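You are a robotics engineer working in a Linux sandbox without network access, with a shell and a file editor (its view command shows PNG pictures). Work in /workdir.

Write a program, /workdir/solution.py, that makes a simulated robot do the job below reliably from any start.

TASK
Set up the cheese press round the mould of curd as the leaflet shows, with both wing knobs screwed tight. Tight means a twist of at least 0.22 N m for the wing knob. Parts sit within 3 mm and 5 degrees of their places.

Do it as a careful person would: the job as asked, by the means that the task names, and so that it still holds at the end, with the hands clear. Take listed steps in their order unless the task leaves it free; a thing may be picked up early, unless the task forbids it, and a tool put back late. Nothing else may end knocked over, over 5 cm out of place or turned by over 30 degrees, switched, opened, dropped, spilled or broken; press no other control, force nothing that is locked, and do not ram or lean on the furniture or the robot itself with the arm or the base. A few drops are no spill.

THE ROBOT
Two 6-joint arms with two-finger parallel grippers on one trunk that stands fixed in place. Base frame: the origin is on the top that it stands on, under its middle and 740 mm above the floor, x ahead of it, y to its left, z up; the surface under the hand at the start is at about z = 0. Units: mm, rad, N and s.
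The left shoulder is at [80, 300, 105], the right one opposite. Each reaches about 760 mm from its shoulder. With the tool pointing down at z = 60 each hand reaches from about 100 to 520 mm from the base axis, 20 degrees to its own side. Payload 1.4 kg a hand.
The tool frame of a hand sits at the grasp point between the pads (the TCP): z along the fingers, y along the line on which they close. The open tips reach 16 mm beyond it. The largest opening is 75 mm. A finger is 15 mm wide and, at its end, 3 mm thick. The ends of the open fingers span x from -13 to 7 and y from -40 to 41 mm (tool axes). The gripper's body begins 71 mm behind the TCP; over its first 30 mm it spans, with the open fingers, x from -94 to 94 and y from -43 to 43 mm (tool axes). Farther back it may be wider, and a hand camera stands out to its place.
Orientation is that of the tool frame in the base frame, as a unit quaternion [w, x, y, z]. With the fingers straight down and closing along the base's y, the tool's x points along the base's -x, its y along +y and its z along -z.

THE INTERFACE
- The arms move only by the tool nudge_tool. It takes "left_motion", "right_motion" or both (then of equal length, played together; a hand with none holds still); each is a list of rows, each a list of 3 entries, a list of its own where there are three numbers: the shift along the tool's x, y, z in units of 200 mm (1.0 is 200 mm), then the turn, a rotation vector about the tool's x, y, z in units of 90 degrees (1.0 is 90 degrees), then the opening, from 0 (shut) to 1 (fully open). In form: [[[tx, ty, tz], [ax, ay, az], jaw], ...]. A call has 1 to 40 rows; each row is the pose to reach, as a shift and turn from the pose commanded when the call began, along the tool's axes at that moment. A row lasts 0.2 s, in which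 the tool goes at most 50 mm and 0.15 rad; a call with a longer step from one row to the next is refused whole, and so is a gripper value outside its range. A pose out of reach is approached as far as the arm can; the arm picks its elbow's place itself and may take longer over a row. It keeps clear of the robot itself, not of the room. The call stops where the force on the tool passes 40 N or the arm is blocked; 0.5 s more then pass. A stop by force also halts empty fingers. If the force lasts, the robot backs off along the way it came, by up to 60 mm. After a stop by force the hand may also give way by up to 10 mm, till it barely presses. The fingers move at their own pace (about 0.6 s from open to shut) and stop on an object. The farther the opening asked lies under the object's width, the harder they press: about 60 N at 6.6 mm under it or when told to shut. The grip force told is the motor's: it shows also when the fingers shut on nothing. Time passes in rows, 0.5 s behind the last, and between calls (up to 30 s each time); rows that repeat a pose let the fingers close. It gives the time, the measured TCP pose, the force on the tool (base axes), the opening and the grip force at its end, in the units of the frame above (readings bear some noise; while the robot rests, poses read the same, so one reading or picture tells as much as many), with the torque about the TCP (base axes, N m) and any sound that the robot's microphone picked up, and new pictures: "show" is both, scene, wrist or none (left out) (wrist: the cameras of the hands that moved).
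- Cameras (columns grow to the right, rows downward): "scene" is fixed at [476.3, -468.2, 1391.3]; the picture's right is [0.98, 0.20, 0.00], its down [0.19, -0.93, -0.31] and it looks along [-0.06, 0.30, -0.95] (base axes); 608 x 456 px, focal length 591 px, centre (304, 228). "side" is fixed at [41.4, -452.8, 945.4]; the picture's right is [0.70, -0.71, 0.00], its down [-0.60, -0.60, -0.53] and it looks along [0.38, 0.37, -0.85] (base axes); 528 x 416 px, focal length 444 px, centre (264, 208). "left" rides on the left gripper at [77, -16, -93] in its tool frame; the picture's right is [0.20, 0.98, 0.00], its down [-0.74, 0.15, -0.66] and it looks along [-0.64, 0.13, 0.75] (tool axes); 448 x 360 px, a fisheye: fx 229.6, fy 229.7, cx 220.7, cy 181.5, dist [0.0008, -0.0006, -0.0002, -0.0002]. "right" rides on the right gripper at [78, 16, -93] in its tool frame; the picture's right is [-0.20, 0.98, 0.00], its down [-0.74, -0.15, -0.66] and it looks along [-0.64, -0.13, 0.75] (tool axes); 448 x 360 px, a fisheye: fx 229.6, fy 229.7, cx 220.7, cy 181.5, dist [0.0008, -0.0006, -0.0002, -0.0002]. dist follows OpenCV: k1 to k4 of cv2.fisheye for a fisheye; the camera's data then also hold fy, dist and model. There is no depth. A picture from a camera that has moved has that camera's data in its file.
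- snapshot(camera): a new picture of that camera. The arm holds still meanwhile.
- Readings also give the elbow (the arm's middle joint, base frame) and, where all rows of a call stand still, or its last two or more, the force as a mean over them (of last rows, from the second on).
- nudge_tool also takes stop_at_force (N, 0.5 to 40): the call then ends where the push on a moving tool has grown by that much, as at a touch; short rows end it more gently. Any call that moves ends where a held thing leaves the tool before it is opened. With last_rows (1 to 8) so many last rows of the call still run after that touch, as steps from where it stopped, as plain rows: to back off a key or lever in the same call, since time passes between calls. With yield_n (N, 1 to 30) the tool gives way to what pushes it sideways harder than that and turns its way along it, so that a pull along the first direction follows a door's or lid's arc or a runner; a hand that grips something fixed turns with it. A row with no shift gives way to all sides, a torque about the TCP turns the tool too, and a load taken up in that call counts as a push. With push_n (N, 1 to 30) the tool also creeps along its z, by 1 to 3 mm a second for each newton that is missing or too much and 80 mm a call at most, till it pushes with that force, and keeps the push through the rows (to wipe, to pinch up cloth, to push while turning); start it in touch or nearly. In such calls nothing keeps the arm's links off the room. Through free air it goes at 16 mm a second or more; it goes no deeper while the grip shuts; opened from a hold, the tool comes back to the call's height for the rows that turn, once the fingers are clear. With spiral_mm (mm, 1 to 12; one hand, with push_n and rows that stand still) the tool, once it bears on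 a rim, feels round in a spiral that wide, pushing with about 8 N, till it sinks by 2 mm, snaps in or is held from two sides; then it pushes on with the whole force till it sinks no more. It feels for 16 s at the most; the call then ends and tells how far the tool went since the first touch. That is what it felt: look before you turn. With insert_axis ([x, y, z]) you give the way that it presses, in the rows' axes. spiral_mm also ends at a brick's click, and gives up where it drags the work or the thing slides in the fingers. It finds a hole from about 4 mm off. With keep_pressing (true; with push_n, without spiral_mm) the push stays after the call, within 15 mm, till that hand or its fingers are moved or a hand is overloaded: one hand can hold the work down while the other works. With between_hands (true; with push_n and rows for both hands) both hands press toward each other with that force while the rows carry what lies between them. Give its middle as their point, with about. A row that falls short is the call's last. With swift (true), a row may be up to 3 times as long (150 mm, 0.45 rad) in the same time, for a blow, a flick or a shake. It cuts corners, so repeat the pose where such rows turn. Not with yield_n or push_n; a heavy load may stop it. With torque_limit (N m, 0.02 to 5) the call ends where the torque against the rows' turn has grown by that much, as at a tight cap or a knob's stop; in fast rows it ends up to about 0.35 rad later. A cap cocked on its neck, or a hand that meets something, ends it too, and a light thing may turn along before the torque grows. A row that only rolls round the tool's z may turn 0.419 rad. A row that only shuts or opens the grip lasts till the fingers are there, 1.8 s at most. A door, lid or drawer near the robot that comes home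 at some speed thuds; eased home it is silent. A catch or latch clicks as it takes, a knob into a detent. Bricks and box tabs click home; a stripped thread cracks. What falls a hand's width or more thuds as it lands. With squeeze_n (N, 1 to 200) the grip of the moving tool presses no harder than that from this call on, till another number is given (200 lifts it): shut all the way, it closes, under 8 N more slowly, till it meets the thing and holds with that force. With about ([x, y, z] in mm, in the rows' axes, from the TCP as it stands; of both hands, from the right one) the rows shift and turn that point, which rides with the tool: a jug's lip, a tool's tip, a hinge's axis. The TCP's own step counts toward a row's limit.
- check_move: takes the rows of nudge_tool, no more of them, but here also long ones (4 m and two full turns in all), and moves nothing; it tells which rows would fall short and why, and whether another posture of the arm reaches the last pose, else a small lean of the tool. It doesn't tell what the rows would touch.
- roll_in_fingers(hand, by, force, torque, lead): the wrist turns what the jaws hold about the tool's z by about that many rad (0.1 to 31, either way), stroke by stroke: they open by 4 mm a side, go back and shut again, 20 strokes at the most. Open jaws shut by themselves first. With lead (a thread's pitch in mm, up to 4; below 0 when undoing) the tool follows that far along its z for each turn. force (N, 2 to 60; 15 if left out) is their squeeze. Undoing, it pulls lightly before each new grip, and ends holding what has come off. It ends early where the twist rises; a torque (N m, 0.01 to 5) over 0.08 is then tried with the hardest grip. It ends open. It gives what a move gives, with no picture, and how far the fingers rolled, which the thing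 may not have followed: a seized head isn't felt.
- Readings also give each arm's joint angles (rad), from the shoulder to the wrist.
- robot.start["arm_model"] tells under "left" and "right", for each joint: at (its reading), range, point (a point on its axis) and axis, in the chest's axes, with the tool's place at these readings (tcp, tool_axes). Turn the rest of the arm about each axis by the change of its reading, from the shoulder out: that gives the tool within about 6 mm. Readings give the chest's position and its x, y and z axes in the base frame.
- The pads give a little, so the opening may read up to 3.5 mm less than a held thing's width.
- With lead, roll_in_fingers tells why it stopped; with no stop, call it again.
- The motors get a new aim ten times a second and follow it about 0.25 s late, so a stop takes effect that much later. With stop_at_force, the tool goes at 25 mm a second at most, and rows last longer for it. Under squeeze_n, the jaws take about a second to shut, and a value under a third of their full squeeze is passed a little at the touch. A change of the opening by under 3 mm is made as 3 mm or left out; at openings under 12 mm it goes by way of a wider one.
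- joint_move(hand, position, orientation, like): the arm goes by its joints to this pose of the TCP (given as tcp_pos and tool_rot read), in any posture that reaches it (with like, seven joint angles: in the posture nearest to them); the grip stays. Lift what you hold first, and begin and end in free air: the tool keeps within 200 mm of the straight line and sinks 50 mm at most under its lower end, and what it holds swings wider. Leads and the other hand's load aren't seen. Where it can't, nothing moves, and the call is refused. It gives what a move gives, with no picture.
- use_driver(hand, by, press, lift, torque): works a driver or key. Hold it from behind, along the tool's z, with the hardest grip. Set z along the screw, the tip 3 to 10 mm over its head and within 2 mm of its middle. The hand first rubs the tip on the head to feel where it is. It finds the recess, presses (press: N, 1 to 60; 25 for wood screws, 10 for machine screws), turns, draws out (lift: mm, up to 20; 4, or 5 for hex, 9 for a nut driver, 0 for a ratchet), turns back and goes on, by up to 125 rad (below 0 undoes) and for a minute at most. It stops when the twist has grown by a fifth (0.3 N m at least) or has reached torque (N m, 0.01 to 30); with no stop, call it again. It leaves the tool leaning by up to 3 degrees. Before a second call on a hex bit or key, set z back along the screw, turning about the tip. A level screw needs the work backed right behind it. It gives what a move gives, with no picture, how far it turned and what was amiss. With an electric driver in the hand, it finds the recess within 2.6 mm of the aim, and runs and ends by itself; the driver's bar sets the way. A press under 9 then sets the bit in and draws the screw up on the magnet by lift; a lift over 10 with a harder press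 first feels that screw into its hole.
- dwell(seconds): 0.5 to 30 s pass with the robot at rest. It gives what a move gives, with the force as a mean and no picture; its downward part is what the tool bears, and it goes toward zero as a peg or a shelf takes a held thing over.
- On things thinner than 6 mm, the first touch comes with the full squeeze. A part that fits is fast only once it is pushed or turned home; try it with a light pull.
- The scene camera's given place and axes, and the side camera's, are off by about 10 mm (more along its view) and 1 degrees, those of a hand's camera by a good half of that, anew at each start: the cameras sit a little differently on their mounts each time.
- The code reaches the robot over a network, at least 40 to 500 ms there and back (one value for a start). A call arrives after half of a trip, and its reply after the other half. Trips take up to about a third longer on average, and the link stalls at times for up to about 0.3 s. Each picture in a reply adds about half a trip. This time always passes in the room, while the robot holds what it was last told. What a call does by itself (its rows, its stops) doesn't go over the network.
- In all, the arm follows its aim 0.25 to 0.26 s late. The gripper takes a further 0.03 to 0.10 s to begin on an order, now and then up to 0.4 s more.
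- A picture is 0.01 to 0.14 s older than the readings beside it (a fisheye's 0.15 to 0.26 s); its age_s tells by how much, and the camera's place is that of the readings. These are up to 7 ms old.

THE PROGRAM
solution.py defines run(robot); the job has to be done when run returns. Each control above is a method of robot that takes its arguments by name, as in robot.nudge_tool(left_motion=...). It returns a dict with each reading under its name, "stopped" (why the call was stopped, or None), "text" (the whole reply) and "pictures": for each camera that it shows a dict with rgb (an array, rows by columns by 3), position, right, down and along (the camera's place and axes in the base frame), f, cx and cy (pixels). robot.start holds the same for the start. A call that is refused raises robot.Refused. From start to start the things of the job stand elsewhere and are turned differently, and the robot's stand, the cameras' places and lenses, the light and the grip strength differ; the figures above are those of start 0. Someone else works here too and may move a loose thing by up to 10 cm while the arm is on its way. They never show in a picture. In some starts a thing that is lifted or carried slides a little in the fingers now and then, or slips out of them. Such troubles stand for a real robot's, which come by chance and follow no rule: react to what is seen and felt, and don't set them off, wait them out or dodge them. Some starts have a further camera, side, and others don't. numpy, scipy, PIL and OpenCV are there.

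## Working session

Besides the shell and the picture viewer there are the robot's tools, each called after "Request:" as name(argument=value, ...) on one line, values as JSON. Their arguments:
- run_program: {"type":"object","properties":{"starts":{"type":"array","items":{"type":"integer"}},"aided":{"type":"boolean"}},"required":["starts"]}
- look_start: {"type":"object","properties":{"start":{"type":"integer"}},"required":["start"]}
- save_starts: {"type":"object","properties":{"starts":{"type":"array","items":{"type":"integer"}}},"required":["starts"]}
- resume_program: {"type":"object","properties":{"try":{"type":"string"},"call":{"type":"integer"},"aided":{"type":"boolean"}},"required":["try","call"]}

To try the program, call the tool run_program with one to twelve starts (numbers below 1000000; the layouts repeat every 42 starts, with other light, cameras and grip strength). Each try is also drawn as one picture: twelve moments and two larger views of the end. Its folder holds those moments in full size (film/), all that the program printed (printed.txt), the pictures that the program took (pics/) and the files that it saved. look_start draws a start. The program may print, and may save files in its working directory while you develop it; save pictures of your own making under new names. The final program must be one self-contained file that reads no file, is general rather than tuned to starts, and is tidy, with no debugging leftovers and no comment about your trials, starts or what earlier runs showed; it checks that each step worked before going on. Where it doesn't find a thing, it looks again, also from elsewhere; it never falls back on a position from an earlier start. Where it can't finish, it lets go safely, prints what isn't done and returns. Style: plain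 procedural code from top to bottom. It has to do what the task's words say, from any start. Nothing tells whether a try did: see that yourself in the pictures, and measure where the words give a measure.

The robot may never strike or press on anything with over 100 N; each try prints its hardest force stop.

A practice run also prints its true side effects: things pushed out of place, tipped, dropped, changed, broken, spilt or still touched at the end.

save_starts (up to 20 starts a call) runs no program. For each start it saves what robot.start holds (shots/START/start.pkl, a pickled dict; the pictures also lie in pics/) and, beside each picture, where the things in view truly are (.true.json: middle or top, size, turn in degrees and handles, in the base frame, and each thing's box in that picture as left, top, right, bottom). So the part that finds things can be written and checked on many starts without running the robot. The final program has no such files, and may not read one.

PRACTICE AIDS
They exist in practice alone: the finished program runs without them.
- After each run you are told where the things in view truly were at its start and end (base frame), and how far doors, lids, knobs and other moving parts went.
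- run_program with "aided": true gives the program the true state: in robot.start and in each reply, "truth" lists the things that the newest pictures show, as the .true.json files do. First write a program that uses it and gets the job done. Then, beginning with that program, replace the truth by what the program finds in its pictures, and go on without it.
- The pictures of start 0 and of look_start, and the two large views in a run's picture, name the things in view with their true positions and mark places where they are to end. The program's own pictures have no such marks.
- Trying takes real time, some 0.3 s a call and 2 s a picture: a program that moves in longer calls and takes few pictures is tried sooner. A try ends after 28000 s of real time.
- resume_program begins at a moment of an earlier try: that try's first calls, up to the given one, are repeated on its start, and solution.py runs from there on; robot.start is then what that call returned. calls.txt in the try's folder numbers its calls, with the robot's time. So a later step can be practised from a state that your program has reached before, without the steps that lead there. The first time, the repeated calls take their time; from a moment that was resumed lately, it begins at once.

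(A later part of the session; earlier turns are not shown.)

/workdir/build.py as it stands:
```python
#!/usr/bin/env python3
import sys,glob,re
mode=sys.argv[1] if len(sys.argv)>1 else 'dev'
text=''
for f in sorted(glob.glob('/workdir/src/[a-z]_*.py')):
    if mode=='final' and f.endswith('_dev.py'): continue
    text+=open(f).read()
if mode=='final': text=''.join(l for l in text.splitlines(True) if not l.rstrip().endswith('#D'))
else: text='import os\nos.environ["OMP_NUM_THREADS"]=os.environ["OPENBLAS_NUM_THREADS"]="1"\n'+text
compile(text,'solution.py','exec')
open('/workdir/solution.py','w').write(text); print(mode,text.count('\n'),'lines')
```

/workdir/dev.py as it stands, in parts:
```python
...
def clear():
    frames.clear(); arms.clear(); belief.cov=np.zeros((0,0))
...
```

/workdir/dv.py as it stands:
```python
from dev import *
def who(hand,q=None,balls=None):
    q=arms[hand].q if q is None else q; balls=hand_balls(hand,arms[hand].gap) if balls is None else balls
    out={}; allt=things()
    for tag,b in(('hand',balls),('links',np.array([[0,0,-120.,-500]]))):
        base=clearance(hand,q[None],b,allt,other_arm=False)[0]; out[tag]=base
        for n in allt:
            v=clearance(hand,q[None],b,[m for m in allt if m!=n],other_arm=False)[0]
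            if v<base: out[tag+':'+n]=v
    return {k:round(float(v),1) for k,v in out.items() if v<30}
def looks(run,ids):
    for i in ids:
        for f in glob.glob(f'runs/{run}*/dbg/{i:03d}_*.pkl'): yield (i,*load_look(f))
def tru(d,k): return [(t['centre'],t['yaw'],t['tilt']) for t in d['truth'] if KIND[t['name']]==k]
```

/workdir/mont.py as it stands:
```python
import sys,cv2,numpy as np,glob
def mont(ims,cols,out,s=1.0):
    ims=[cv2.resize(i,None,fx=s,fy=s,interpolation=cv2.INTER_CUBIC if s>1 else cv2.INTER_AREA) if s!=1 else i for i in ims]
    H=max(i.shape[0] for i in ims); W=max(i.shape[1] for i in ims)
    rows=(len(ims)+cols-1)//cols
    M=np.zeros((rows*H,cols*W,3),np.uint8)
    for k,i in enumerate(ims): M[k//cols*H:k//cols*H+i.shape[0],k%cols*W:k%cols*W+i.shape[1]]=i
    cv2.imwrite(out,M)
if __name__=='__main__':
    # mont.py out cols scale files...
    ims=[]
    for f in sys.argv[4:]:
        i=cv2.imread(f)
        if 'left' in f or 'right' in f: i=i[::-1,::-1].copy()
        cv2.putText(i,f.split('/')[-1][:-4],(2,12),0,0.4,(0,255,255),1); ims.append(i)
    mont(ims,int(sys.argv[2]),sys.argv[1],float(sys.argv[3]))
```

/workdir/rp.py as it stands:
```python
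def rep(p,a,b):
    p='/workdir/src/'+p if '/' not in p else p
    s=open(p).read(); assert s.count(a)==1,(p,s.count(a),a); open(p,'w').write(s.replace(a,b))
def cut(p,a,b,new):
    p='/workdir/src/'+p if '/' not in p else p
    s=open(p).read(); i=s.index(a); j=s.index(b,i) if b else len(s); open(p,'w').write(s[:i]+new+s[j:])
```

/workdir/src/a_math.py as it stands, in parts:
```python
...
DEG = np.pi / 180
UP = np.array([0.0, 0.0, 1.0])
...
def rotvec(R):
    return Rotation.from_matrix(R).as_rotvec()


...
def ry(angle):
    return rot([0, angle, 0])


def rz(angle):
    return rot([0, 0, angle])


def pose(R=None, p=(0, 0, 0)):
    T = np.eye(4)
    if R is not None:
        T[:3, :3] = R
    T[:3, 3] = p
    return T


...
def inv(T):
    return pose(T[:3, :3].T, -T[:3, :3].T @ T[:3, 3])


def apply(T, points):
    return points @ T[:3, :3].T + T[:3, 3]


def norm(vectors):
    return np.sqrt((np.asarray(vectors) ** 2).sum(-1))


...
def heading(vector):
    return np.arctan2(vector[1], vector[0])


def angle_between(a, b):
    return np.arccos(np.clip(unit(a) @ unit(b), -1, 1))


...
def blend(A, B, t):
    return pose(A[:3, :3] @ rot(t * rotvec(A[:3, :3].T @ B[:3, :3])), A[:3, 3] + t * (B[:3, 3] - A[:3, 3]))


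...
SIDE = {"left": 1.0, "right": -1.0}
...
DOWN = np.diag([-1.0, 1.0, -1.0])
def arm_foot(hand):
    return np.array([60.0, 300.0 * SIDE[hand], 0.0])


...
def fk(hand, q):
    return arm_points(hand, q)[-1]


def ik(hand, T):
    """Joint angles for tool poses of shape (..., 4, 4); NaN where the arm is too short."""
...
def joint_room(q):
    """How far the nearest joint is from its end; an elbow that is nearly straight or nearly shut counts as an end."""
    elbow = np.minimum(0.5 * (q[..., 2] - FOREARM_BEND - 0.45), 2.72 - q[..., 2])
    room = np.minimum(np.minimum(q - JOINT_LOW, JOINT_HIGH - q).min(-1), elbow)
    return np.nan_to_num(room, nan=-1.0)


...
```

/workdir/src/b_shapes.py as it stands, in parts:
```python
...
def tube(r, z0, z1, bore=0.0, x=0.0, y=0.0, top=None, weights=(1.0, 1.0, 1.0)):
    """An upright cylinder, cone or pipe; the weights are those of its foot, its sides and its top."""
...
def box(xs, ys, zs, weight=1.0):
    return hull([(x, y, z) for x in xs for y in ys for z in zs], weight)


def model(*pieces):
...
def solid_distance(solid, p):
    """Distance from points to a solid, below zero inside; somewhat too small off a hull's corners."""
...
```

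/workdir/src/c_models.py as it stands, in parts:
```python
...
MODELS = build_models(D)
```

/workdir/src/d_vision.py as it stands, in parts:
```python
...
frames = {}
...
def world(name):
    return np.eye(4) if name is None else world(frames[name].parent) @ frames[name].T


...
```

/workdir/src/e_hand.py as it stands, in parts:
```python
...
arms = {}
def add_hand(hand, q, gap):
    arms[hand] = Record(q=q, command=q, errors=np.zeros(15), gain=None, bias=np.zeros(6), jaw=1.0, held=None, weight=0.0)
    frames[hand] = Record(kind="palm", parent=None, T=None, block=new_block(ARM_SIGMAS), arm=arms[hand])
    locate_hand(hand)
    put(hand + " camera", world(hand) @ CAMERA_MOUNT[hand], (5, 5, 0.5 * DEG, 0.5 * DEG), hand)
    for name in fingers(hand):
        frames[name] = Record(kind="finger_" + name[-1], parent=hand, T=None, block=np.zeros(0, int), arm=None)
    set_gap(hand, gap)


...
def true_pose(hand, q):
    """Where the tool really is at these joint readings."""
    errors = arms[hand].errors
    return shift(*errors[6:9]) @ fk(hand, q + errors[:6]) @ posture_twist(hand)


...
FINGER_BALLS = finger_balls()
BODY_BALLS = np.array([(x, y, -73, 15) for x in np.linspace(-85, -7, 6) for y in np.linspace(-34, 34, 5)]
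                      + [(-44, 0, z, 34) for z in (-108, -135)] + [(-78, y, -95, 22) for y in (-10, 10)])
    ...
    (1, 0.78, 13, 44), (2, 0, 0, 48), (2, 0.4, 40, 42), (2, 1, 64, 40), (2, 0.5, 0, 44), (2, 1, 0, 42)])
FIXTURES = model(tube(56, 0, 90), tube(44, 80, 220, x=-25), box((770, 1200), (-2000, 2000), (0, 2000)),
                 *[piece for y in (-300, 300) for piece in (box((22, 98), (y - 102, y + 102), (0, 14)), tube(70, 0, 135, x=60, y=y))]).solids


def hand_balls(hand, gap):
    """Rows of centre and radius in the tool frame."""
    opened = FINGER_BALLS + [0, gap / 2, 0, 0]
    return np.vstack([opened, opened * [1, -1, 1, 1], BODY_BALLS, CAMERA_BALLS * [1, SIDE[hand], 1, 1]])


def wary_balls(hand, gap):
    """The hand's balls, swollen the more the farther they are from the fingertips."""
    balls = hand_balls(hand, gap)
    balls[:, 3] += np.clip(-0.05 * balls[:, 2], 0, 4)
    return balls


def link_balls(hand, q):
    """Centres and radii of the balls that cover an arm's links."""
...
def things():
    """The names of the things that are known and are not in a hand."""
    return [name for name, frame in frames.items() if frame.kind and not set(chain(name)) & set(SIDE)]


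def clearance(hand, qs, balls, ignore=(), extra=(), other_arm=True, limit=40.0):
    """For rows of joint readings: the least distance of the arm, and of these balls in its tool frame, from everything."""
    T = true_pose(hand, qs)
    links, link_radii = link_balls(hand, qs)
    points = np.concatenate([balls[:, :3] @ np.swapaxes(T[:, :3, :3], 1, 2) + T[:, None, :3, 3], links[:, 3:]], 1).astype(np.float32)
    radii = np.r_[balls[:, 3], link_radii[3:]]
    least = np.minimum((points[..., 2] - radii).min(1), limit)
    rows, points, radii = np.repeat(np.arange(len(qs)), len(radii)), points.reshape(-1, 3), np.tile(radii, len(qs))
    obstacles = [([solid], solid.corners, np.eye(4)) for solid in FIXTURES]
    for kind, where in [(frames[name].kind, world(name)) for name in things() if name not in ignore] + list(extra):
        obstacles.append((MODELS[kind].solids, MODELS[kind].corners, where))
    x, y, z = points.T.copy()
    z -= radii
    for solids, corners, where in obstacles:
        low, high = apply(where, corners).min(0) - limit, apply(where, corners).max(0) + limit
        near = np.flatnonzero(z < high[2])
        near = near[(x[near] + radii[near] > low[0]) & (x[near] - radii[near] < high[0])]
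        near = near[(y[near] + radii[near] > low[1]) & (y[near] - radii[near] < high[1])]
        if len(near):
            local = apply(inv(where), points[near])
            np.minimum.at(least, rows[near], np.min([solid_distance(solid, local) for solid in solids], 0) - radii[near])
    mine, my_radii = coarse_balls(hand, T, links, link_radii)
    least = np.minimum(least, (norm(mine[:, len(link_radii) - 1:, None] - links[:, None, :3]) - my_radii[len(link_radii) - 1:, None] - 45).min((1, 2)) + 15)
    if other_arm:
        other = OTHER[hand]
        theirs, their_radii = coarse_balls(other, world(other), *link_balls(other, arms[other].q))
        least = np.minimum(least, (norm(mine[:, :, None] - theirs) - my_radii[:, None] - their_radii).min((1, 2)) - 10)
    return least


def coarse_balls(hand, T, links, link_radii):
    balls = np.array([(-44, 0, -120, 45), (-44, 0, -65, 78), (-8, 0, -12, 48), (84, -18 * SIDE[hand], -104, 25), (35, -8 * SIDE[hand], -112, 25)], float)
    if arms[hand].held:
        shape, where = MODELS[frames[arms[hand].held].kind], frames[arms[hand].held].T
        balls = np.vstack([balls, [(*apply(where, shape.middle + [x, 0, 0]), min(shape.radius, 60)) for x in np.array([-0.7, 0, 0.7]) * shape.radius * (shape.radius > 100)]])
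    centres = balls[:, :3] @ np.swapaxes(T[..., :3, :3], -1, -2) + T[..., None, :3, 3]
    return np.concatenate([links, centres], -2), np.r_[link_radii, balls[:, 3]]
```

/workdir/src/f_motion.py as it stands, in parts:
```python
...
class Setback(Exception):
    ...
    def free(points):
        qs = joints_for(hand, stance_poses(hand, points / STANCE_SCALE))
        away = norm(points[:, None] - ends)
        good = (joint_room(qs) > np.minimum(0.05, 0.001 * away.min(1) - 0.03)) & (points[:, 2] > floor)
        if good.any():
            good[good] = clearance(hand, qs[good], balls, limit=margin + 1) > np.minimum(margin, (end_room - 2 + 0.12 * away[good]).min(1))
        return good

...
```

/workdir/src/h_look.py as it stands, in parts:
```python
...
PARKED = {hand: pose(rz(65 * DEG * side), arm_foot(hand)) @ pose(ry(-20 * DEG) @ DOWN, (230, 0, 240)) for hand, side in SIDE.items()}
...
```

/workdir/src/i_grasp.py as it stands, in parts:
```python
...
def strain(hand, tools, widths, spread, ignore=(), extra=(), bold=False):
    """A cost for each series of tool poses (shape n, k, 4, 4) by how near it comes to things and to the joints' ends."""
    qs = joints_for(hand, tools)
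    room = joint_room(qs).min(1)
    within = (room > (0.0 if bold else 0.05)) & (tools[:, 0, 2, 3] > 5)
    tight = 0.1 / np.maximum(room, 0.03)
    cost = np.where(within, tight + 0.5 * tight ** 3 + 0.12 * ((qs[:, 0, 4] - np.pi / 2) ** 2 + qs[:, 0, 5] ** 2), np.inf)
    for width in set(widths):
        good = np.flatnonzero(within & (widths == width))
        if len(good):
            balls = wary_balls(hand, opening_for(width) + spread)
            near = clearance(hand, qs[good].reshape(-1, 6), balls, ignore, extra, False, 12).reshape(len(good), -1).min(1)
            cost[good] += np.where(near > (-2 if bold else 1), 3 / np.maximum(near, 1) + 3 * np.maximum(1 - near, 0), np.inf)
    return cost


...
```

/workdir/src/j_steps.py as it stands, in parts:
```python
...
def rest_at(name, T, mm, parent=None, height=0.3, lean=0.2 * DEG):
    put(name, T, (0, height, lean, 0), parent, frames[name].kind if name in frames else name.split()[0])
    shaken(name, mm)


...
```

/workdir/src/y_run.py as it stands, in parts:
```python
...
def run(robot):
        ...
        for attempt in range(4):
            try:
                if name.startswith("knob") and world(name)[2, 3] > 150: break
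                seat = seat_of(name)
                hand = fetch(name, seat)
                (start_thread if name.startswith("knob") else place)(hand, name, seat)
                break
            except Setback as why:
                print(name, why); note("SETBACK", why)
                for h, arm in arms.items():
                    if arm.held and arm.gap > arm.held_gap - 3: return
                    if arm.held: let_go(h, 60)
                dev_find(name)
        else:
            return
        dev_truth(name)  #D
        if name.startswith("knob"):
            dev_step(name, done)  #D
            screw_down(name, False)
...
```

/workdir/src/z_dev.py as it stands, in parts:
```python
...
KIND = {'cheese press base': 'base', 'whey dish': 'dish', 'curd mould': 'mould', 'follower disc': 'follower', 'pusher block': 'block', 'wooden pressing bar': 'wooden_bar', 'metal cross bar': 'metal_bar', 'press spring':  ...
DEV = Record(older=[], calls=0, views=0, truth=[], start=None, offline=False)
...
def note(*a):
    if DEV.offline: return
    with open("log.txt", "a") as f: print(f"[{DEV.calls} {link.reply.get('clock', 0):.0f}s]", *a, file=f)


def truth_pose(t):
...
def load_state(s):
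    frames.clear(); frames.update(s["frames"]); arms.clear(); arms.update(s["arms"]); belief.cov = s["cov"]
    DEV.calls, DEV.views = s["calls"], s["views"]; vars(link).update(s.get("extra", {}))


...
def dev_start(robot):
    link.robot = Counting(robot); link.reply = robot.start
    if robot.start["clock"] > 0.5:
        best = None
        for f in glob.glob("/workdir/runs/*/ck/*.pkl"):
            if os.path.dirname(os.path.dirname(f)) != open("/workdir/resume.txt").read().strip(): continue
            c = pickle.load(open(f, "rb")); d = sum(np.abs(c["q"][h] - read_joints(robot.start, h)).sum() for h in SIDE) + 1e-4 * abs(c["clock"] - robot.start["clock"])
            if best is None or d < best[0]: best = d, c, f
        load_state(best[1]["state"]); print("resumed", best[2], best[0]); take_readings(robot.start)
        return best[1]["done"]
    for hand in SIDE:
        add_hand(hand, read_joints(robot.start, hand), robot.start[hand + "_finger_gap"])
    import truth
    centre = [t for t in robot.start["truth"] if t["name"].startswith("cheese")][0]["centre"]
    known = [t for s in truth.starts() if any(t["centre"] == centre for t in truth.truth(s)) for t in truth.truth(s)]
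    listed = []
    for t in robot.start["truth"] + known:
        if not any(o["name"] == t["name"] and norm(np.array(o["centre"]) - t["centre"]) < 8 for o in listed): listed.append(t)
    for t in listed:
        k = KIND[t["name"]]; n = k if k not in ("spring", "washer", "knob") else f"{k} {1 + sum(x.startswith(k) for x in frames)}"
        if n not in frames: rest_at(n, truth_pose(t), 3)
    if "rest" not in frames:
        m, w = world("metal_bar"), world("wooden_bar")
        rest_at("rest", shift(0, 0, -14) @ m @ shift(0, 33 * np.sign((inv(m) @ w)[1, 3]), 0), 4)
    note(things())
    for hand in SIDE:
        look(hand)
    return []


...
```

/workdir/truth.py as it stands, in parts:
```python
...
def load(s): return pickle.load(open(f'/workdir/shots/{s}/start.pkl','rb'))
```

Request:
resume_program(try="038_start19", call=356, aided=true)

```text
start 19: the program ran to its end; ended at 961 s after 192 calls; force stops 0; side effects: none; picture: runs/039_start19/film.png
truly, at the start (base frame, mm): cheese press base middle [420.0, 250.0, 112.0], turned -90.0 degrees; whey dish middle [340.0, 507.0, 11.0], turned 167.0 degrees; curd mould middle [284.0, 37.0, 36.0], turned -104.0 degrees; follower disc middle [421.0, 36.0, 23.0], turned -102.0 degrees; pusher block middle [365.0, -103.0, 13.0], turned 19.0 degrees; wooden pressing bar middle [199.0, 239.0, 24.0], turned 90.0 degrees; gauge pin middle [541.0, 456.0, 53.0], turned -103.0 degrees; press spring middle [531.0, 303.0, 19.0], turned 165.0 degrees; press spring middle [420.0, 627.0, 19.0], turned 75.0 degrees; metal cross bar middle [277.0, 260.0, 19.0], turned -92.0 degrees; nylon washer middle [522.0, 615.0, 23.0], turned -103.0 degrees; nylon washer middle [510.0, 567.0, 23.0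], turned -103.0 degrees; wing knob middle [207.0, -127.0, 10.0], turned -102.0 degrees; wing knob middle [54.0, 107.0, 10.0], turned -84.0 degrees; bar rest middle [244.0, 261.0, 7.0], turned -92.0 degrees; leaflet middle [647.0, -91.0, 133.0], turned -87.0 degrees
truly, at the end (base frame, mm): cheese press base middle [420.0, 250.0, 112.0], turned -90.0 degrees; whey dish middle [411.0, 251.0, 41.0], turned -94.0 degrees; curd mould middle [419.0, 250.0, 70.0], turned -94.0 degrees; follower disc middle [421.0, 250.0, 101.0], turned -75.0 degrees; pusher block middle [421.0, 250.0, 128.0], turned 28.0 degrees; wooden pressing bar middle [420.0, 250.0, 150.0], turned 90.0 degrees; gauge pin middle [541.0, 457.0, 53.0], turned -104.0 degrees; press spring middle [419.0, 155.0, 179.0], turned -166.0 degrees; press spring middle [421.0, 344.0, 179.0], turned 25.0 degrees; metal cross bar middle [420.0, 249.0, 203.0], turned 90.0 degrees; nylon washer middle [420.0, 154.0, 210.0], turned -151.0 degrees; nylon washer middle [420.0, 345.0, 210.0], turned -116.0 degrees; wing knob middle [419.0, 155.0, 225.0], turned -178.0 degrees; wing knob middle [54.0, 107.0, 10.0], turned -84.0 degrees; bar rest middle [245.0, 261.0, 7.0], turned -92.0 degrees; peg board middle [531.0, 536.0, 18.0], turned -104.0 degrees
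resumed /workdir/runs/038_start19/ck/356.pkl 0.019285117934122506
knob 2 the left arm fell short
knob 2 the left arm fell short
knob 2 the left arm fell short
knob 2 the left arm fell short
```

```bash
cd /workdir && W=180 ./lg 039_start19 | grep -v "^\[[0-9]* turned" | tail -42 | cut -c1-200; grep -A22 SHORT runs/039_start19/log.txt | head -30
```

```text
[533 refound knob 2 [54, 107, 10] 90
[533 plan knob 2 left cost 7.28 tilt 90 [ 0. 11.95 18.89] [[ 0.71 0.71 0. ]
 16.59 8.08]]
[535 look 110 left 4 {'knob 2': 0.74, 'knob 4': 0.14}
[537 look 111 left 3 {'knob 2': 0.67, 'knob 3': 0.15}
[538 SHORT clock: 939.3
left_tcp_pos: 80.6, 46]
left_tool_rot: -0.063, 0.997, -0.04]
left_contact_force: -0.2, 0.5]
left_torque: 0.01, 0.01]
left_finger_gap:
left_grip_force:
left_joint [1.494, -0.25, 0, 2.361, 0.951, 1.59, 1.62]
left_elbow: 345, 361]
left out of reach, approached as far as the arm can: row 2 (row 2: the arm would meet the robot's body; short by 7 mm and 0.017 rad)
right_tcp_pos: -501.5, 239.3]
right_tool_rot: 0.569, 0.805, -0.077]
right_contact_force: -0.3, -0.2]
right_torque: 0, -0.01]
righ
[538 SETBACK the left arm fell short
[540 refound knob 2 [54, 107, 10] 90
[540 plan knob 2 left cost 7.27 tilt 90 [ 0. 11.95 18.89] [[ 0.71 0.71 0. ]
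 16.59 8.08]]
[542 look 112 left 4 {'knob 2': 0.73, 'knob 4': 0.16}
[544 look 113 left 2 {'knob 2': 0.65, 'knob 3': 0.15}
[546 SHORT clock: 954.6
left_tcp_pos: 79.5, 36.3]
left_tool_rot: -0.058, 0.997, -0.043]
left_contact_force: -0.3, 1.7]
left_torque: -0.02, 0]
left_finger_gap:
left_grip_force:
left_joint [1.496, -0.239, 0, 2.395, 0.897, 1.583, 1.613]
left_elbow: 341.9, 362]
left out of reach, approached as far as the arm can: row 1 (row 1: the arm would meet the robot's body; short by 5 mm and 0.017 rad)
right_tcp_pos: -501.5, 239.3]
right_tool_rot: 0.569, 0.805, -0.077]
right_contact_force: -0.2, 0.2]
right_torque: 0.01, -0
[546 SETBACK the left arm fell short
[548 refound knob 2 [54, 107, 10] 90
[524 910s] SHORT clock: 909.7
left_tcp_pos: [34.5, 80.8, 49.2]
left_tool_rot: [0.01, -0.061, 0.997, -0.042]
left_contact_force: [-1.1, 0.1, 0.4]
left_torque: [0.03, -0.04, 0.01]
left_finger_gap: 66.3
left_grip_force: 0.1
left_joint angles: [1.501, -0.26, 0.0, 2.354, 0.962, 1.59, 1.621]
left_elbow: [57.1, 348.0, 360.0]
left hand out of reach, approached as far as the arm can: row 2 (row 2: the arm would meet the robot's body; short by 4.0 mm and 0.0 rad)
right_tcp_pos: [151.4, -501.6, 239.3]
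right_tool_rot: [0.149, 0.569, 0.805, -0.077]
right_contact_force: [0.4, -0.1, -0.1]
right_torque: [0.0, 0.01, -0.01]
rig
[524 910s] SETBACK the left arm fell short
[526 915s] refound knob 2 [54.0, 107.0, 10.0] 90
[526 915s] plan knob 2 left cost 7.28 tilt 90 [ 0.   11.95 18.89] [[  0.71   0.71   0.  ]
 [161.59  16.59   8.08]]
[528 921s] look 108 left 4 {'knob 2': 0.71, 'knob 4': 0.2}
[530 923s] look 109 left 3 {'knob 2': 0.67, 'knob 3': 0.16}
[531 924s] SHORT clock: 924.2
left_tcp_pos: [35.4, 81.8, 38.5]
left_tool_rot: [0.009, -0.06, 0.997, -0.041]
left_contact_force: [0.5, 0.0, 0.8]
left_torque: [0.06, -0.03, -0.05]
left_finger_gap: 66.3
left_grip_force: 0.2
left_joint angles: [1.492, -0.246, 0.0, 2.389, 0.916, 1.587, 1.613]
left_elbow: [57.0, 344.0, 361.0]
```

```bash
cd /workdir && cat src/a_math.py > solution.py && cat >> solution.py <<'EOF'

import pickle, re
def run(robot):
    hand = "left"; r = robot.start
    w, x, y, z = r["left_tool_rot"]; T0 = pose(Rotation.from_quat([x, y, z, w]).as_matrix(), r["left_tcp_pos"])
    rnd = np.random.default_rng(0); out = []; n = 0
    while n < 420:
        centre = np.zeros(3) if n % 3 else np.array([60, 300, 0.])
        a = rnd.uniform(0.0, 2.0) if n % 3 else rnd.uniform(-1.9, 1.6); d = np.array([np.cos(a), np.sin(a), 0]); h = rnd.uniform(10, 110)
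        ps = centre + np.linspace(215 if n % 3 else 330, 40 if n % 3 else 110, 36)[:, None] * d + UP * h
        b = heading(ps[20] - arm_foot(hand))
        R = rz(b + rnd.uniform(-2, 2)) @ ry(-rnd.uniform(-15, 50) * DEG) @ DOWN
        Ts = np.array([pose(R, p) for p in ps]); qs = ik(hand, Ts); ok = joint_room(qs) > 0.02
        k = int(ok.cumprod().sum())
        if k < 20: continue
        mid = pose(R, ps[0] + [20, 0, 30])
        path = [blend(T0, mid, 0.5), mid, *Ts[:k]]
        steps = [inv(T0) @ T for T in path]
        try: rep = robot.check_move(left_motion=[[(s[:3, 3] / 200).tolist(), (rotvec(s[:3, :3]) / (np.pi / 2)).tolist(), 0.8] for s in steps])
        except robot.Refused as e: continue
        n += 1; out.append((np.array(path), rep["text"]))
        if n < 4: print(rep["text"][:500])
    pickle.dump(out, open("probe.pkl", "wb"))
EOF
```

```text
(no output)
```

Request:
run_program(starts=[19], aided=true)

```text
start 19: the program ran to its end; ended at 35 s after 420 calls; force stops 0; side effects: none; picture: runs/040_start19/film.png
truly, at the start (base frame, mm): cheese press base middle [420.0, 250.0, 112.0], turned -90.0 degrees; whey dish middle [340.0, 507.0, 11.0], turned 167.0 degrees; curd mould middle [284.0, 37.0, 36.0], turned -104.0 degrees; follower disc middle [421.0, 36.0, 23.0], turned -102.0 degrees; pusher block middle [365.0, -103.0, 13.0], turned 19.0 degrees; wooden pressing bar middle [199.0, 239.0, 24.0], turned 90.0 degrees; gauge pin middle [541.0, 456.0, 53.0], turned -103.0 degrees; press spring middle [531.0, 303.0, 19.0], turned 165.0 degrees; press spring middle [420.0, 627.0, 19.0], turned 75.0 degrees; metal cross bar middle [277.0, 260.0, 19.0], turned -92.0 degrees; nylon washer middle [522.0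, 615.0, 23.0], turned -103.0 degrees; nylon washer middle [510.0, 567.0, 23.0], turned -103.0 degrees; wing knob middle [207.0, -127.0, 10.0], turned -102.0 degrees; wing knob middle [54.0, 107.0, 10.0], turned -84.0 degrees; bar rest middle [244.0, 261.0, 7.0], turned -92.0 degrees; leaflet middle [647.0, -91.0, 133.0], turned -87.0 degrees
truly, at the end (base frame, mm): cheese press base middle [420.0, 250.0, 112.0], turned -90.0 degrees; whey dish middle [340.0, 507.0, 11.0], turned 167.0 degrees; curd mould middle [284.0, 37.0, 36.0], turned -104.0 degrees; follower disc middle [421.0, 36.0, 23.0], turned -102.0 degrees; pusher block middle [365.0, -103.0, 13.0], turned 19.0 degrees; wooden pressing bar middle [199.0, 239.0, 24.0], turned 90.0 degrees; gauge pin middle [541.0, 456.0, 53.0], turned -103.0 degrees; press spring middle [531.0, 303.0, 19.0], turned 165.0 degrees; press spring middle [420.0, 627.0, 19.0], turned 75.0 degrees; metal cross bar middle [277.0, 260.0, 19.0], turned -92.0 degrees; nylon washer middle [522.0, 615.0, 23.0], turned -103.0 degrees; nylon washer middle [510.0, 567.0, 23.0], turned -103.0 degrees; wing knob middle [207.0, -127.0, 10.0], turned -102.0 degrees; wing knob middle [54.0, 107.0, 10.0], turned -84.0 degrees; bar rest middle [244.0, 261.0, 7.0], turned -92.0 degrees; leaflet middle [647.0, -91.0, 133.0], turned -87.0 degrees
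left hand would fall short: row 35, 36, 37, 38 (row 35: the arm would meet the robot's body; short by 6.0 mm and 0.0 rad; no clear posture reaches the last pose from here; it does with the tool turned by [-0.035, 0.506, 0.122] rad about the base axes)
left hand would fall short: row 1, 2, 3, 4, 5, 6, 7, 8, 9, 10, 11, 12, 13, 14, 15, 16, 17, 18, 19, 20, 21, 22, 23, 24, 25, 26, 27, 28, 29, 30, 31, 32, 33, 34, 35, 36, 37, 38 (row 1: joint 4 at its end (1 is at the shoulder); short by 44.0 mm and 0.209 rad; no clear posture reaches the last pose from here; it does with the tool turned by [-0.524, -0.035, 0.0] rad about the base axes)
left hand would fall short: row 2, 3, 4, 5, 6, 7, 8, 9, 10, 11, 12, 13, 14, 15, 16, 17, 18, 19, 20, 21, 22, 23, 24, 25, 26, 27, 28, 29, 30, 31, 32, 33, 34, 35, 36, 37, 38 (row 2: the arm would meet the robot's body; short by 161.0 mm and 0.192 rad; no clear posture reaches the last pose from here)
```

```bash
cd /workdir && ./build.py dev && cat > t16.py <<'EOF'
from dev import *
import re
from scipy.optimize import least_squares
P=pickle.load(open('runs/040_start19/probe.pkl','rb')); hit=[]; free=[]
for path,text in P:
    m=re.search(r'\(row (\d+): ([^;]*);',text)
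    if not m: free.append(path[-1]); continue
    k=int(m.group(1))
    if k>4: free.append(path[k-2])
    if k>4 and 'body' in m.group(2) or k>4 and 'itself' in m.group(2): hit.append((path[k-2]+path[k-1])/2)
    elif k>4: print(m.group(2))
print(len(hit),len(free))
balls=hand_balls('left',60); nf=2*len(FINGER_BALLS); parts=dict(fin=slice(0,nf),body=slice(nf,nf+len(BODY_BALLS)),cam=slice(nf+len(BODY_BALLS),None))
clear(); add_hand('left',ik('left',PARKED['left']),60)
rows=[]
for T in hit:
    pts=apply(T,balls[:,:3]); q=ik('left',T); L,R=link_balls('left',q)
    d=np.array([solid_distance(s,pts)-balls[:,3] for s in FIXTURES]); dl=np.array([solid_distance(s,L[3:])-R[3:] for s in FIXTURES])
    s,b=np.unravel_index(d.argmin(),d.shape); part=[n for n,sl in parts.items() if b in range(len(balls))[sl]][0]; val=d.min(); p=pts[b]
    if dl.min()<val: s,b=np.unravel_index(dl.argmin(),dl.shape); part='link%d'%(b+3); val=dl.min(); p=L[3+b]
    rows.append((s,part,val,*p))
import collections
g=collections.defaultdict(list)
for r in rows: g[r[:2]].append(r[2:])
for k,v in sorted(g.items()):
    v=np.array(v); print(k,len(v),np.percentile(v[:,0],[0,10,50,90,100]).round(0),'z',v[:,3].min().round(),v[:,3].max().round())
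v=np.array([r[2:] for r in rows if r[0]<2]); print(v[np.argsort(-v[:,0])[:14]].round())
EOF
python3 t16.py | sort | uniq -c | sort -k2 | head -50
```

```text
dev 2111 lines
      1  [  1.  34.  25. 101.]
      1  [  2.  67. -13.  61.]
      1  [ -1.  28. -10. 158.]
      1  [ -1.  64.   7.  63.]
      1  [ -2.  32.  -4. 158.]
      1  [ -2.  60.   3.  91.]
      1  [ -3.  60.  19.  76.]
      1  [ -4.  22.  19. 159.]
      1  [ -4.  37.  21.  87.]
      1  [ -4.  56.   0.  88.]
      1  [ -5.  33.  25.  86.]]
      1  [ -5.  41.  35.  81.]
      1  [ -5.  61.   2.  67.]
      1 (np.int64(0), 'body') 4 [-20. -18. -13.  -9.  -8.] z 76.0 97.0
      1 (np.int64(0), 'fin') 46 [-25. -14.  -9.  -3.   2.] z 53.0 101.0
      1 (np.int64(1), 'body') 14 [-28. -26. -15.  -5.   5.] z 122.0 191.0
      1 (np.int64(1), 'cam') 21 [-45. -36. -26. -18. -10.] z 118.0 222.0
      1 (np.int64(1), 'fin') 10 [-31. -22. -18.  -3.  -1.] z 142.0 190.0
      1 (np.int64(1), 'link11') 1 [-34. -34. -34. -34. -34.] z 212.0 212.0
      1 (np.int64(5), 'fin') 11 [-2.  4. 17. 22. 25.] z 2.0 41.0
      1 (np.int64(6), 'body') 13 [-10.  -5.   2.  13.  23.] z 83.0 141.0
      1 (np.int64(6), 'cam') 26 [-22. -19.  -9.  11.  20.] z 67.0 177.0
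      1 (np.int64(6), 'fin') 30 [-10.  -8.   2.  22.  30.] z 44.0 145.0
      1 176 220
      1 [[  5.  39.   3. 130.]
```

```bash
cd /workdir && cat >> t16.py <<'EOF'
print('----')
out=[]
for T in hit:
    q=ik('left',T); c=clearance('left',q[None],wary_balls('left',60),other_arm=False)[0]
    if c>0:
        p=T[:3,3]-arm_foot('left'); out.append((c,np.hypot(*p[:2]),heading(p)/DEG,p[2],*(q/DEG),joint_room(q)))
out=np.array(out); print(out[np.argsort(-out[:,0])].round(1))
EOF
python3 t16.py | sed -n '/----/,$p' | head -50
```

```text
----
[[  25.   157.1   89.2   51.5 -112.2  -24.4  141.8   66.7   54.4  -97.1    0.2]
 [  23.8  150.9   85.5   66.2  -75.3  -27.2  137.7   69.1   84.1  -85.7    0.3]
 [  23.7  150.9   79.8   65.1  -88.9  -27.2  137.9   69.1   96.9   87.6    0.3]
 [  21.8  150.9   77.7   52.2  -74.8  -26.7  140.2   65.6   77.8  -86.1    0.3]
 [  20.1  157.1   79.    48.8 -107.8  -18.1  140.9   70.9   49.9 -110.6    0.1]
 [  19.7  144.6   70.7   56.   -68.9  -31.9  142.    61.5  104.3   59.2    0.2]
 [  19.1  150.9   73.4   50.3  -41.8  -20.5  142.4   71.8  131.4  110.2    0.1]
 [  17.5  119.4  -47.2   57.2   68.5  -14.7  136.5   69.1   97.   -32.     0.3]
 [  14.9  157.1   81.4   31.1  -91.6  -19.5  141.7   64.7   66.5 -106.9    0.2]
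 [  14.5  144.6   64.1   37.1  -58.   -37.5  149.3   52.5  105.5   43.7    0.1]
 [  12.3  138.3  -57.    34.2   39.1  -26.2  145.5   60.8   89.7   71.1    0.2]
 [  10.4  144.6  -68.1   55.9   48.1  -35.8  145.3   63.4   58.9  -76.4    0.2]
 [   9.5  138.3  -54.6   47.6   45.9  -30.2  143.2   67.2   97.9   92.4    0.2]
 [   9.3  150.9   74.2   25.3  -87.1  -33.6  150.8   51.9   65.1  -65.5    0.1]
 [   9.1  157.1   36.    24.7  -54.   -35.1  152.7   49.1   60.1  -64.6    0.1]
 [   7.   119.4   11.2   99.1  -11.1  -40.5  135.8   69.4   92.     7.2    0.3]
 [   6.   157.1   -2.3   94.1    2.3  -31.7  133.7   62.1   89.1   -3.     0.4]
 [   6.   163.4   80.4   22.7 -103.9  -11.1  141.5   55.2   80.4   59.6    0.3]
 [   4.9  125.7   16.3   69.2   -9.4  -28.3  137.8   66.5   87.7  -29.7    0.3]
 [   4.5  132.     3.7   67.8   -9.3  -34.7  140.5   69.3   71.4  -74.8    0.3]
 [   4.4  132.    33.2   33.1  -57.2  -25.1  146.2   69.    57.7 -108.5    0.2]
 [   4.2  138.3   59.5   32.1  -36.4  -27.   147.2   65.2  122.9   99.9    0.2]
 [   3.4  132.     1.7   71.8    8.6  -34.7  139.8   71.4  112.5   81.     0.3]
 [   3.2  138.3   54.1   18.5  -28.5  -19.3  147.3   65.5  124.1  113.3    0.1]
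 [   3.   132.   -36.1   43.    14.3  -30.9  146.    65.2   88.    79.8    0.2]
 [   2.8  125.7  -42.3   34.6   43.5  -36.9  149.    58.1  102.6   51.8    0.1]
 [   2.4  138.3   61.2   35.8  -86.7  -36.2  150.7   60.8   55.   -82.     0.1]
 [   1.7  231.9  -77.5   69.    85.6    7.1  111.8   68.    93.9  -29.3    0.3]
 [   1.7  119.4   77.5   42.4  -61.1  -10.9  137.3   65.5   95.4  -24.3    0.3]
 [   1.6  132.    63.3   72.1  -82.9  -34.1  140.4   73.6   60.3  -89.7    0.3]
 [   1.2  132.    18.9   37.    17.   -26.2  148.5   62.7  103.   -68.7    0.1]
 [   1.1  113.1    0.5   39.    24.7  -18.   142.7   64.5   97.3  -38.3    0.2]]
```

```bash
cd /workdir && python3 - <<'EOF'
from rp import *
cut('e_hand.py','FIXTURES = model','def hand_balls','''FIXTURES = model(tube(56, 0, 90), tube(44, 80, 220, x=-25), box((770, 1200), (-2000, 2000), (0, 2000)),
                 *[piece for y in (-300, 300) for piece in (box((20, 100), (y - 118, y + 118), (0, 48)), tube(74, 0, 135, x=60, y=y))]).solids


''')
cut('e_hand.py','def clearance','    mine, my_radii','''def least_distances(points, radii, obstacles, limit):
    """For each row of balls the least distance, up to a limit, from obstacles given as solids and their pose."""
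    least = np.full(len(points), float(limit))
    rows, radii = np.repeat(np.arange(len(points)), len(radii)), np.tile(radii, len(points))
    points = points.reshape(-1, 3).astype(np.float32)
    x, y, z = points.T.copy()
    z -= radii
    for solids, where in obstacles:
        corners = apply(where, np.vstack([solid.corners for solid in solids]))
        low, high = corners.min(0) - limit, corners.max(0) + limit
        near = np.flatnonzero(z < high[2])
        near = near[(x[near] + radii[near] > low[0]) & (x[near] - radii[near] < high[0])]
        near = near[(y[near] + radii[near] > low[1]) & (y[near] - radii[near] < high[1])]
        if len(near):
            local = apply(inv(where), points[near])
            np.minimum.at(least, rows[near], np.min([solid_distance(solid, local) for solid in solids], 0) - radii[near])
    return least


def carry(T, balls):
    return balls[:, :3] @ np.swapaxes(T[..., :3, :3], -1, -2) + T[..., None, :3, 3]


def clearance(hand, qs, balls, ignore=(), extra=(), other_arm=True, limit=40.0):
    """For rows of joint readings: the least distance of the arm, and of these balls in its tool frame, from everything.
    The robot keeps clear of its own body by its readings, so that is judged both by them and by the true pose."""
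    T = true_pose(hand, qs)
    links, link_radii = link_balls(hand, qs)
    points, radii = np.concatenate([carry(T, balls), links[:, 3:]], 1), np.r_[balls[:, 3], link_radii[3:]]
    fixtures = [([solid], np.eye(4)) for solid in FIXTURES]
    loose = [(frames[name].kind, world(name)) for name in things() if name not in ignore] + list(extra)
    least = least_distances(points, radii, fixtures + [(MODELS[kind].solids, where) for kind, where in loose], limit)
    least = np.minimum(least, (points[..., 2] - radii).min(1))
    near = T[:, 0, 3] < 290
    least[near] = np.minimum(least[near], least_distances(carry(fk(hand, qs[near]), balls), balls[:, 3] - 3, fixtures, limit))
''')
rep('e_hand.py','''    centres = balls[:, :3] @ np.swapaxes(T[..., :3, :3], -1, -2) + T[..., None, :3, 3]
    return np.concatenate([links, centres], -2)''','''    return np.concatenate([links, carry(T, balls)], -2)''')
rep('i_grasp.py','''    for width in set(widths):''','''    for T in arms[hand].mishaps:
        cost += 3 * np.exp(-(norm(tools[:, 0, :3, 3] - T[:3, 3]) / 60) ** 2 - ((tools[:, 0, :3, :3] - T[:3, :3]) ** 2).sum((1, 2)) / 0.25)
    for width in set(widths):''')
rep('e_hand.py','held=None, weight=0.0)','held=None, weight=0.0, mishaps=[])')
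rep('z_dev.py','''    DEV.calls, DEV.views = s''','''    for a in arms.values(): a.mishaps = getattr(a, "mishaps", [])
    DEV.calls, DEV.views = s''')
rep('z_dev.py','''        load_state(best[1]["state"]);''','''        load_state(best[1]["state"]); [frames.pop(n) for n in list(frames) if n[-1] in "34"];''')
rep('z_dev.py','''        if n not in frames: rest_at(n, truth_pose(t), 3)''','''        if n not in frames and n[-1] not in "34": rest_at(n, truth_pose(t), 3)''')
rep('y_run.py','''note("SETBACK", why)
''','''note("SETBACK", why)
                for h in SIDE: arms[h].mishaps.append(world(h))
''')
EOF
./build.py dev; W=180 ./lg 039_start19 | grep "grip\|total\|====" | sed -n '1,3p;20,28p'; echo /workdir/runs/039_start19 > resume.txt
```

```text
dev 2128 lines
[356 ===== knob 1 checkpoint 356
[356 ===== knob 1 checkpoint 356
[363 grip left 18 len 103 tilt 50 roll 0 askew 0 gap 7.3 b420,250,0/-90 k420,155,220/21
[485 grip left 47.9 len 90 tilt 50 roll 0 askew -2 gap 1.8 b420,250,0/-90 k419,155,215/-77
[491 grip left 17.6 len 88 tilt 50 roll 0 askew 8 gap 1.6 b420,250,0/-90 k419,155,214/-167
[498 grip left 47.9 len 90 tilt 50 roll 0 askew -2 gap 1.3 b420,250,0/-90 k419,155,214/106
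[507 grip left 18 len 106 tilt 50 roll 0 askew -6 gap 1 b420,250,0/-90 k419,155,214/16
[514 grip left 47.4 len 96 tilt 50 roll 0 askew -6 gap 0.6 b420,250,0/-90 k419,155,213/-83
[517 total 2007
[519 ===== knob 2 checkpoint 519
left_grip_force:
left_grip_force:
```

Request:
resume_program(try="039_start19", call=519, aided=true)

```text
start 19: the program crashed; ended at 1492 s after 277 calls; force stops 0; side effects: cp yoke is still touched; cp knob is still touched; picture: runs/041_start19/film.png
truly, at the start (base frame, mm): cheese press base middle [420.0, 250.0, 112.0], turned -90.0 degrees; whey dish middle [340.0, 507.0, 11.0], turned 167.0 degrees; curd mould middle [284.0, 37.0, 36.0], turned -104.0 degrees; follower disc middle [421.0, 36.0, 23.0], turned -102.0 degrees; pusher block middle [365.0, -103.0, 13.0], turned 19.0 degrees; wooden pressing bar middle [199.0, 239.0, 24.0], turned 90.0 degrees; gauge pin middle [541.0, 456.0, 53.0], turned -103.0 degrees; press spring middle [531.0, 303.0, 19.0], turned 165.0 degrees; press spring middle [420.0, 627.0, 19.0], turned 75.0 degrees; metal cross bar middle [277.0, 260.0, 19.0], turned -92.0 degrees; nylon washer middle [522.0, 615.0, 23.0], turned -103.0 degrees; nylon washer middle [510.0, 567.0, 23.0], turned -103.0 degrees; wing knob middle [207.0, -127.0, 10.0], turned -102.0 degrees; wing knob middle [54.0, 107.0, 10.0], turned -84.0 degrees; bar rest middle [244.0, 261.0, 7.0], turned -92.0 degrees; leaflet middle [647.0, -91.0, 133.0], turned -87.0 degrees
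truly, at the end (base frame, mm): cheese press base middle [341.0, 279.0, 112.0], turned -141.0 degrees; whey dish middle [337.0, 285.0, 40.0], turned -145.0 degrees; curd mould middle [342.0, 278.0, 70.0], turned -145.0 degrees; follower disc middle [342.0, 278.0, 101.0], turned -126.0 degrees; pusher block middle [342.0, 278.0, 128.0], turned -23.0 degrees; wooden pressing bar middle [341.0, 279.0, 150.0], turned 39.0 degrees; gauge pin middle [541.0, 457.0, 53.0], turned -104.0 degrees; press spring middle [268.0, 218.0, 179.0], turned 143.0 degrees; press spring middle [414.0, 339.0, 178.0], turned -25.0 degrees; metal cross bar middle [341.0, 278.0, 202.0], turned 39.0 degrees; nylon washer middle [267.0, 219.0, 210.0], turned 159.0 degrees; nylon washer middle [414.0, 340.0, 209.0], turned -167.0 degrees; wing knob middle [267.0, 219.0, 225.0], turned 131.0 degrees; wing knob middle [415.0, 339.0, 224.0], turned -145.0 degrees; bar rest middle [193.0, 300.0, 7.0], turned -121.0 degrees; peg board middle [531.0, 536.0, 18.0], turned -104.0 degrees
resumed /workdir/runs/039_start19/ck/519.pkl 0.013909898726479911
Traceback (most recent call last):
  File "solution.py", line 1966, in run
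    dev_step("tighten " + k, done); screw_down(k, True)  #D
                                    ~~~~~~~~~~^^^^^^^^^
  File "solution.py", line 1815, in screw_down
    see_wings(arc.hand, name)
    ~~~~~~~~~^^^^^^^^^^^^^^^^
  File "solution.py", line 1654, in see_wings
    raise Setback(f"the {name} isn't seen on its rod")
<run_path>.Setback: the knob 2 isn't seen on its rod
```

```bash
cd /workdir && W=180 ./lg 041_start19 | grep -v "^\[[0-9]* look" | sed -n '1,22p' | cut -c1-150; echo ...; W=180 ./lg 041_start19 "===== tighten" | head -44
```

```text
[519 ===== knob 2 checkpoint 519
[519 plan knob 2 right cost 7.19 tilt 90 [ 0. 11.95 18.89] [[ -0.71 -0.71 0. ]
 8.41 8.08]]
[527 closed knob 2 46.9 [ 0.45 0.16 -0.25]
[528 lifted knob 2 46.9 bias [ 0. 0.07 0.11 -0.16 0.01 -0.14]
[536 plan knob 2 left cost 2.57 tilt 80 [ -0. -12.1 17.21] None
[547 closed knob 2 48.4 [0.61 0.16 0.36]
[548 lifted knob 2 48.4 bias [-0.1 0.1 -0.15 0.01 0.35 0.01]
[549 place knob 2 cost 0.6 drop 0
[555 lined up 2.2 [[-0, -0.3, 6.9]]
[555 belief - truth [-1. -1. -4.]
[558 sunk [[0.7, -0.8, 0.3]] [-1.6, 1, 3.3]
[559 sunk [[-0.6, 1, -1.6]] [1.1, -0.8, 0.8]
[562 thread started by -35 rose 10 [-0.1, -2.5, -1.6]
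[569 lined up 1.6 [[0.2, -0.1, 6.5]]
[569 belief - truth [ 1. -0. -2.]
[573 sunk [[1.8, -0.3, 0.8]] [1.5, 1, 2]
[574 sunk [[-0.5, 1.4, -2]] [-0.1, 0.6, 2.1]
[577 thread started by -32 rose 10.7 [-0.5, -0.8, -1.6]
[584 lined up 2.3 [[0.3, -0.5, 6.5]]
[584 belief - truth [ 2. -3. -2.]
[588 sunk [[0.9, 0.1, 0.4]] [-1.5, 0.5, 2.6]
...
[749 ===== tighten knob 2 checkpoint 749
[755 grip left 47.2 len 90 tilt 60 roll 0 askew -2 gap 0.5 b419,251,0/-90 k418,156,213/-178 k420,346,213/-55
[756 turned 90 [0, 0.08, 0.06] [-0.5, -1.4, -0.4]
[762 grip left 17.8 len 88 tilt 60 roll 0 askew 1 gap 0.2 b419,251,0/-90 k418,156,213/-178 k420,346,213/-143
[763 turned 88 [0.11, 0.11, 0.05] [-2.7, -2, 0.4]
[769 grip left 47.7 len 90 tilt 60 roll 0 askew -1 gap 0 b419,251,0/-90 k418,156,213/-178 k420,346,213/130
[770 turned 90 [0.01, 0.19, 0.13] [-0.8, -2, 0.3]
[774 look 146 left 5 {'knob 2': 0.37}
[776 grip left 17.8 len 90 tilt 60 roll 0 askew 2 gap -0.2 b419,251,0/-90 k418,156,213/-178 k419,346,212/40
[777 turned 90 [0.23, 0.3, 0.16] [-0.7, -2.6, -0.1]
[785 grip left 47.9 len 108 tilt 60 roll 0 askew -10 gap 0.1 b419,251,0/-90 k418,156,213/-178 k419,346,212/-49
[786 LAG [ -41.5 11.26 -13.34 20.07 -107.41 -105.74] clock: 1470.9 left_tcp_pos: [409.8, 334.5, 246] left_tool_rot: [0.493, -0.38, 0.76, 0.185] left_contact_force: [-1.1, 0.4, -0.3
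[786 stop stopped in row 4 (left hand): the torque grew by the amount asked; the commanded pose is now the measured one
[786 turned 3 [0.27, 0.06, -0.09] [-1.1, 0.4, -0.3]
[791 grip left 47.2 len 95 tilt 60 roll 0 askew -2 gap 0.1 b419,251,0/-90 k418,156,213/-178 k419,346,212/-52
[792 turned 95 [0.69, -0.27, 0.79] [-1.9, -7.8, 0.4]
[796 look 150 left 5 {'metal_bar': 0.04, 'wooden_bar': 0.1, 'spring 2': 0.18, 'knob 2': 0.27}
```

```bash
cd /workdir && W=180 ./lg 041_start19 | sed -n '/^\[584 lined/,/grip/p' | cut -c1-150; for s in 3 19; do W=180 ./lg 038_start$s "===== knob 1" | grep "sunk\|thread\|lined\|placed\|belief" | head -24; done
```

```text
[584 lined up 2.3 [[0.3, -0.5, 6.5]]
[584 belief - truth [ 2. -3. -2.]
[588 sunk [[0.9, 0.1, 0.4]] [-1.5, 0.5, 2.6]
[589 sunk [[0.3, 1.8, -2.3]] [2.3, -0.3, 0.6]
[592 thread started by -33 rose 0.3 [-3.2, -5.6, -5.4]
[596 placed knob 2 [-94.77 0.06 220.16]
[596 truth base [419, 251, 112] [0, 224] -91 0
[596 truth knob [418, 156, 225] [213, 237] -179 0
[596 truth knob [420, 346, 232] [220, 244] 49 0
[596 mine [419.38 348.23 218.71] base [418.3 253.61 -1.51] -89.7
[596 ===== knob 2 checkpoint 596
[604 grip left 18 len 106 tilt 60 roll 0 askew 4 gap 6.8 b419,251,0/-91 k418,156,213/-179 k420,346,220/49
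[423 lined up 2.5 [[1.3, 1, 9.5]]
[423 belief - truth [ 7. 3. -0.]
[427 lined up 1.5 [[-0.2, -1.9, 10.3]]
[427 belief - truth [ 3. -3. -0.]
[431 sunk [[-0.1, -1.5, -1.4]] [0.6, 0.2, 1.4]
[432 sunk [[-1.1, -1.3, -0.7]] [1.6, -0.6, 2.1]
[433 sunk [[0.6, -0.6, -3.5]] [3.4, -2.6, 1.3]
[434 thread started by -40
[438 placed knob 1 [ 94.95 -0.42 219.9 ]
[347 lined up 2 [[-0.6, 0.4, 3.5]]
[347 belief - truth [ 0. 0. -8.]
[350 sunk [[0.7, -0.6, -1.3]] [2.5, -0.1, 2.3]
[351 sunk [[-0.8, -0.8, -4]] [1.3, -2.1, -0.2]
[352 thread started by -40
[356 placed knob 1 [ 95.01 -0.4 220.72]
```

```bash
cd /workdir && cat > t17.py <<'EOF'
from dv import *
for run,name in (('041_start19','knob 2'),('038_start19','knob 1'),('038_start3','knob 1'),('038_start34','knob 1')):
  for f in sorted(glob.glob(f'runs/{run}/dbg/*.pkl')):
    d=pickle.load(open(f,'rb')); load_state(d['state'])
    if name in frames and frames[name].parent in SIDE and world(name)[2,3]>215:
        B=world('base'); t=[t for t in d['truth'] if KIND[t['name']]=='knob' and t['centre'][2]>228]; b=[t for t in d['truth'] if KIND[t['name']]=='base']
        if t and b: print(run,f[-13:-4],'tilt',t[0]['tilt'],'mine',round(angle_between(world(name)[:3,2],UP)/DEG,1),'err',(apply(world(name),MODELS['knob'].middle)-B[:3,3]-np.array(t[0]['centre'])+[*b[0]['centre'][:2],0]).round(1),round(d['found'].get(name,0),2), 'dz',round(world(name)[2,3]-B[2,3]-223.5,1))
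EOF
python3 t17.py
```

```text
041_start19 /113_left tilt 4 mine 0.9 err [-0.   0.1 -0.8] 0.57 dz 17.8
041_start19 /114_left tilt 5 mine 0.4 err [0.3 0.6 0.1] 0.58 dz 10.7
041_start19 115_right tilt 4 mine 1.2 err [ 0.3 -1.7  1.7] 0.65 dz 10.3
041_start19 /116_left tilt 4 mine 2.0 err [1.  0.4 1.1] 0.55 dz 9.7
041_start19 117_right tilt 3 mine 1.3 err [ 2.  -1.9  2. ] 0.55 dz 11.6
041_start19 /118_left tilt 3 mine 1.3 err [ 2.9 -1.   1.8] 0.57 dz 10.4
038_start19 /078_left tilt 0 mine 0.7 err [ 1.  -0.7 -0.4] 0.65 dz 18.3
038_start19 /079_left tilt 1 mine 0.3 err [ 1.1 -0.4 -0.9] 0.65 dz 10.7
038_start3 /090_left tilt 4 mine 2.4 err [ 4.3 -0.2 -2.3] 0.44 dz 18.3
038_start3 /091_left tilt 4 mine 0.9 err [ 4.9  0.3 -0.6] 0.44 dz 9.0
038_start3 /092_left tilt 3 mine 0.6 err [ 3.6  0.1 -2.3] 0.45 dz 8.3
038_start34 /109_left tilt 4 mine 0.9 err [ 1.  -0.6  0.7] 0.54 dz 15.3
038_start34 /110_left tilt 4 mine 0.1 err [1.7 0.8 1.1] 0.54 dz 7.7
038_start34 111_right tilt 3 mine 0.8 err [ 1.3 -2.3  0.4] 0.64 dz 8.0
038_start34 /112_left tilt 3 mine 0.5 err [ 1.2 -1.1  1. ] 0.56 dz 8.6
038_start34 113_right tilt 4 mine 0.8 err [ 1.2 -1.6  2.2] 0.66 dz 10.8
038_start34 /114_left tilt 4 mine 0.2 err [ 1.7 -0.1  1.4] 0.56 dz 10.0
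038_start34 115_right tilt 0 mine 2.6 err [ 1.8 -1.3  2.2] 0.64 dz -1.2
038_start34 /116_left tilt 0 mine 2.3 err [2.5 1.4 0.4] 0.56 dz -3.0
038_start34 117_right tilt 0 mine 2.4 err [ 1.8  2.4 -0.5] 0.61 dz -2.9
038_start34 /118_left tilt 0 mine 1.7 err [ 0.6 -1.2 -0.2] 0.55 dz -2.6
038_start34 119_right tilt 0 mine 2.2 err [2.4 1.2 0.1] 0.52 dz -3.3
038_start34 /120_left tilt 0 mine 2.1 err [ 1.3 -1.9  0.6] 0.54 dz -2.8
038_start34 121_right tilt 0 mine 2.0 err [1.8 0.7 1.2] 0.62 dz -2.2
038_start34 /122_left tilt 0 mine 2.0 err [ 1.5 -0.4  0.6] 0.54 dz -2.8
```

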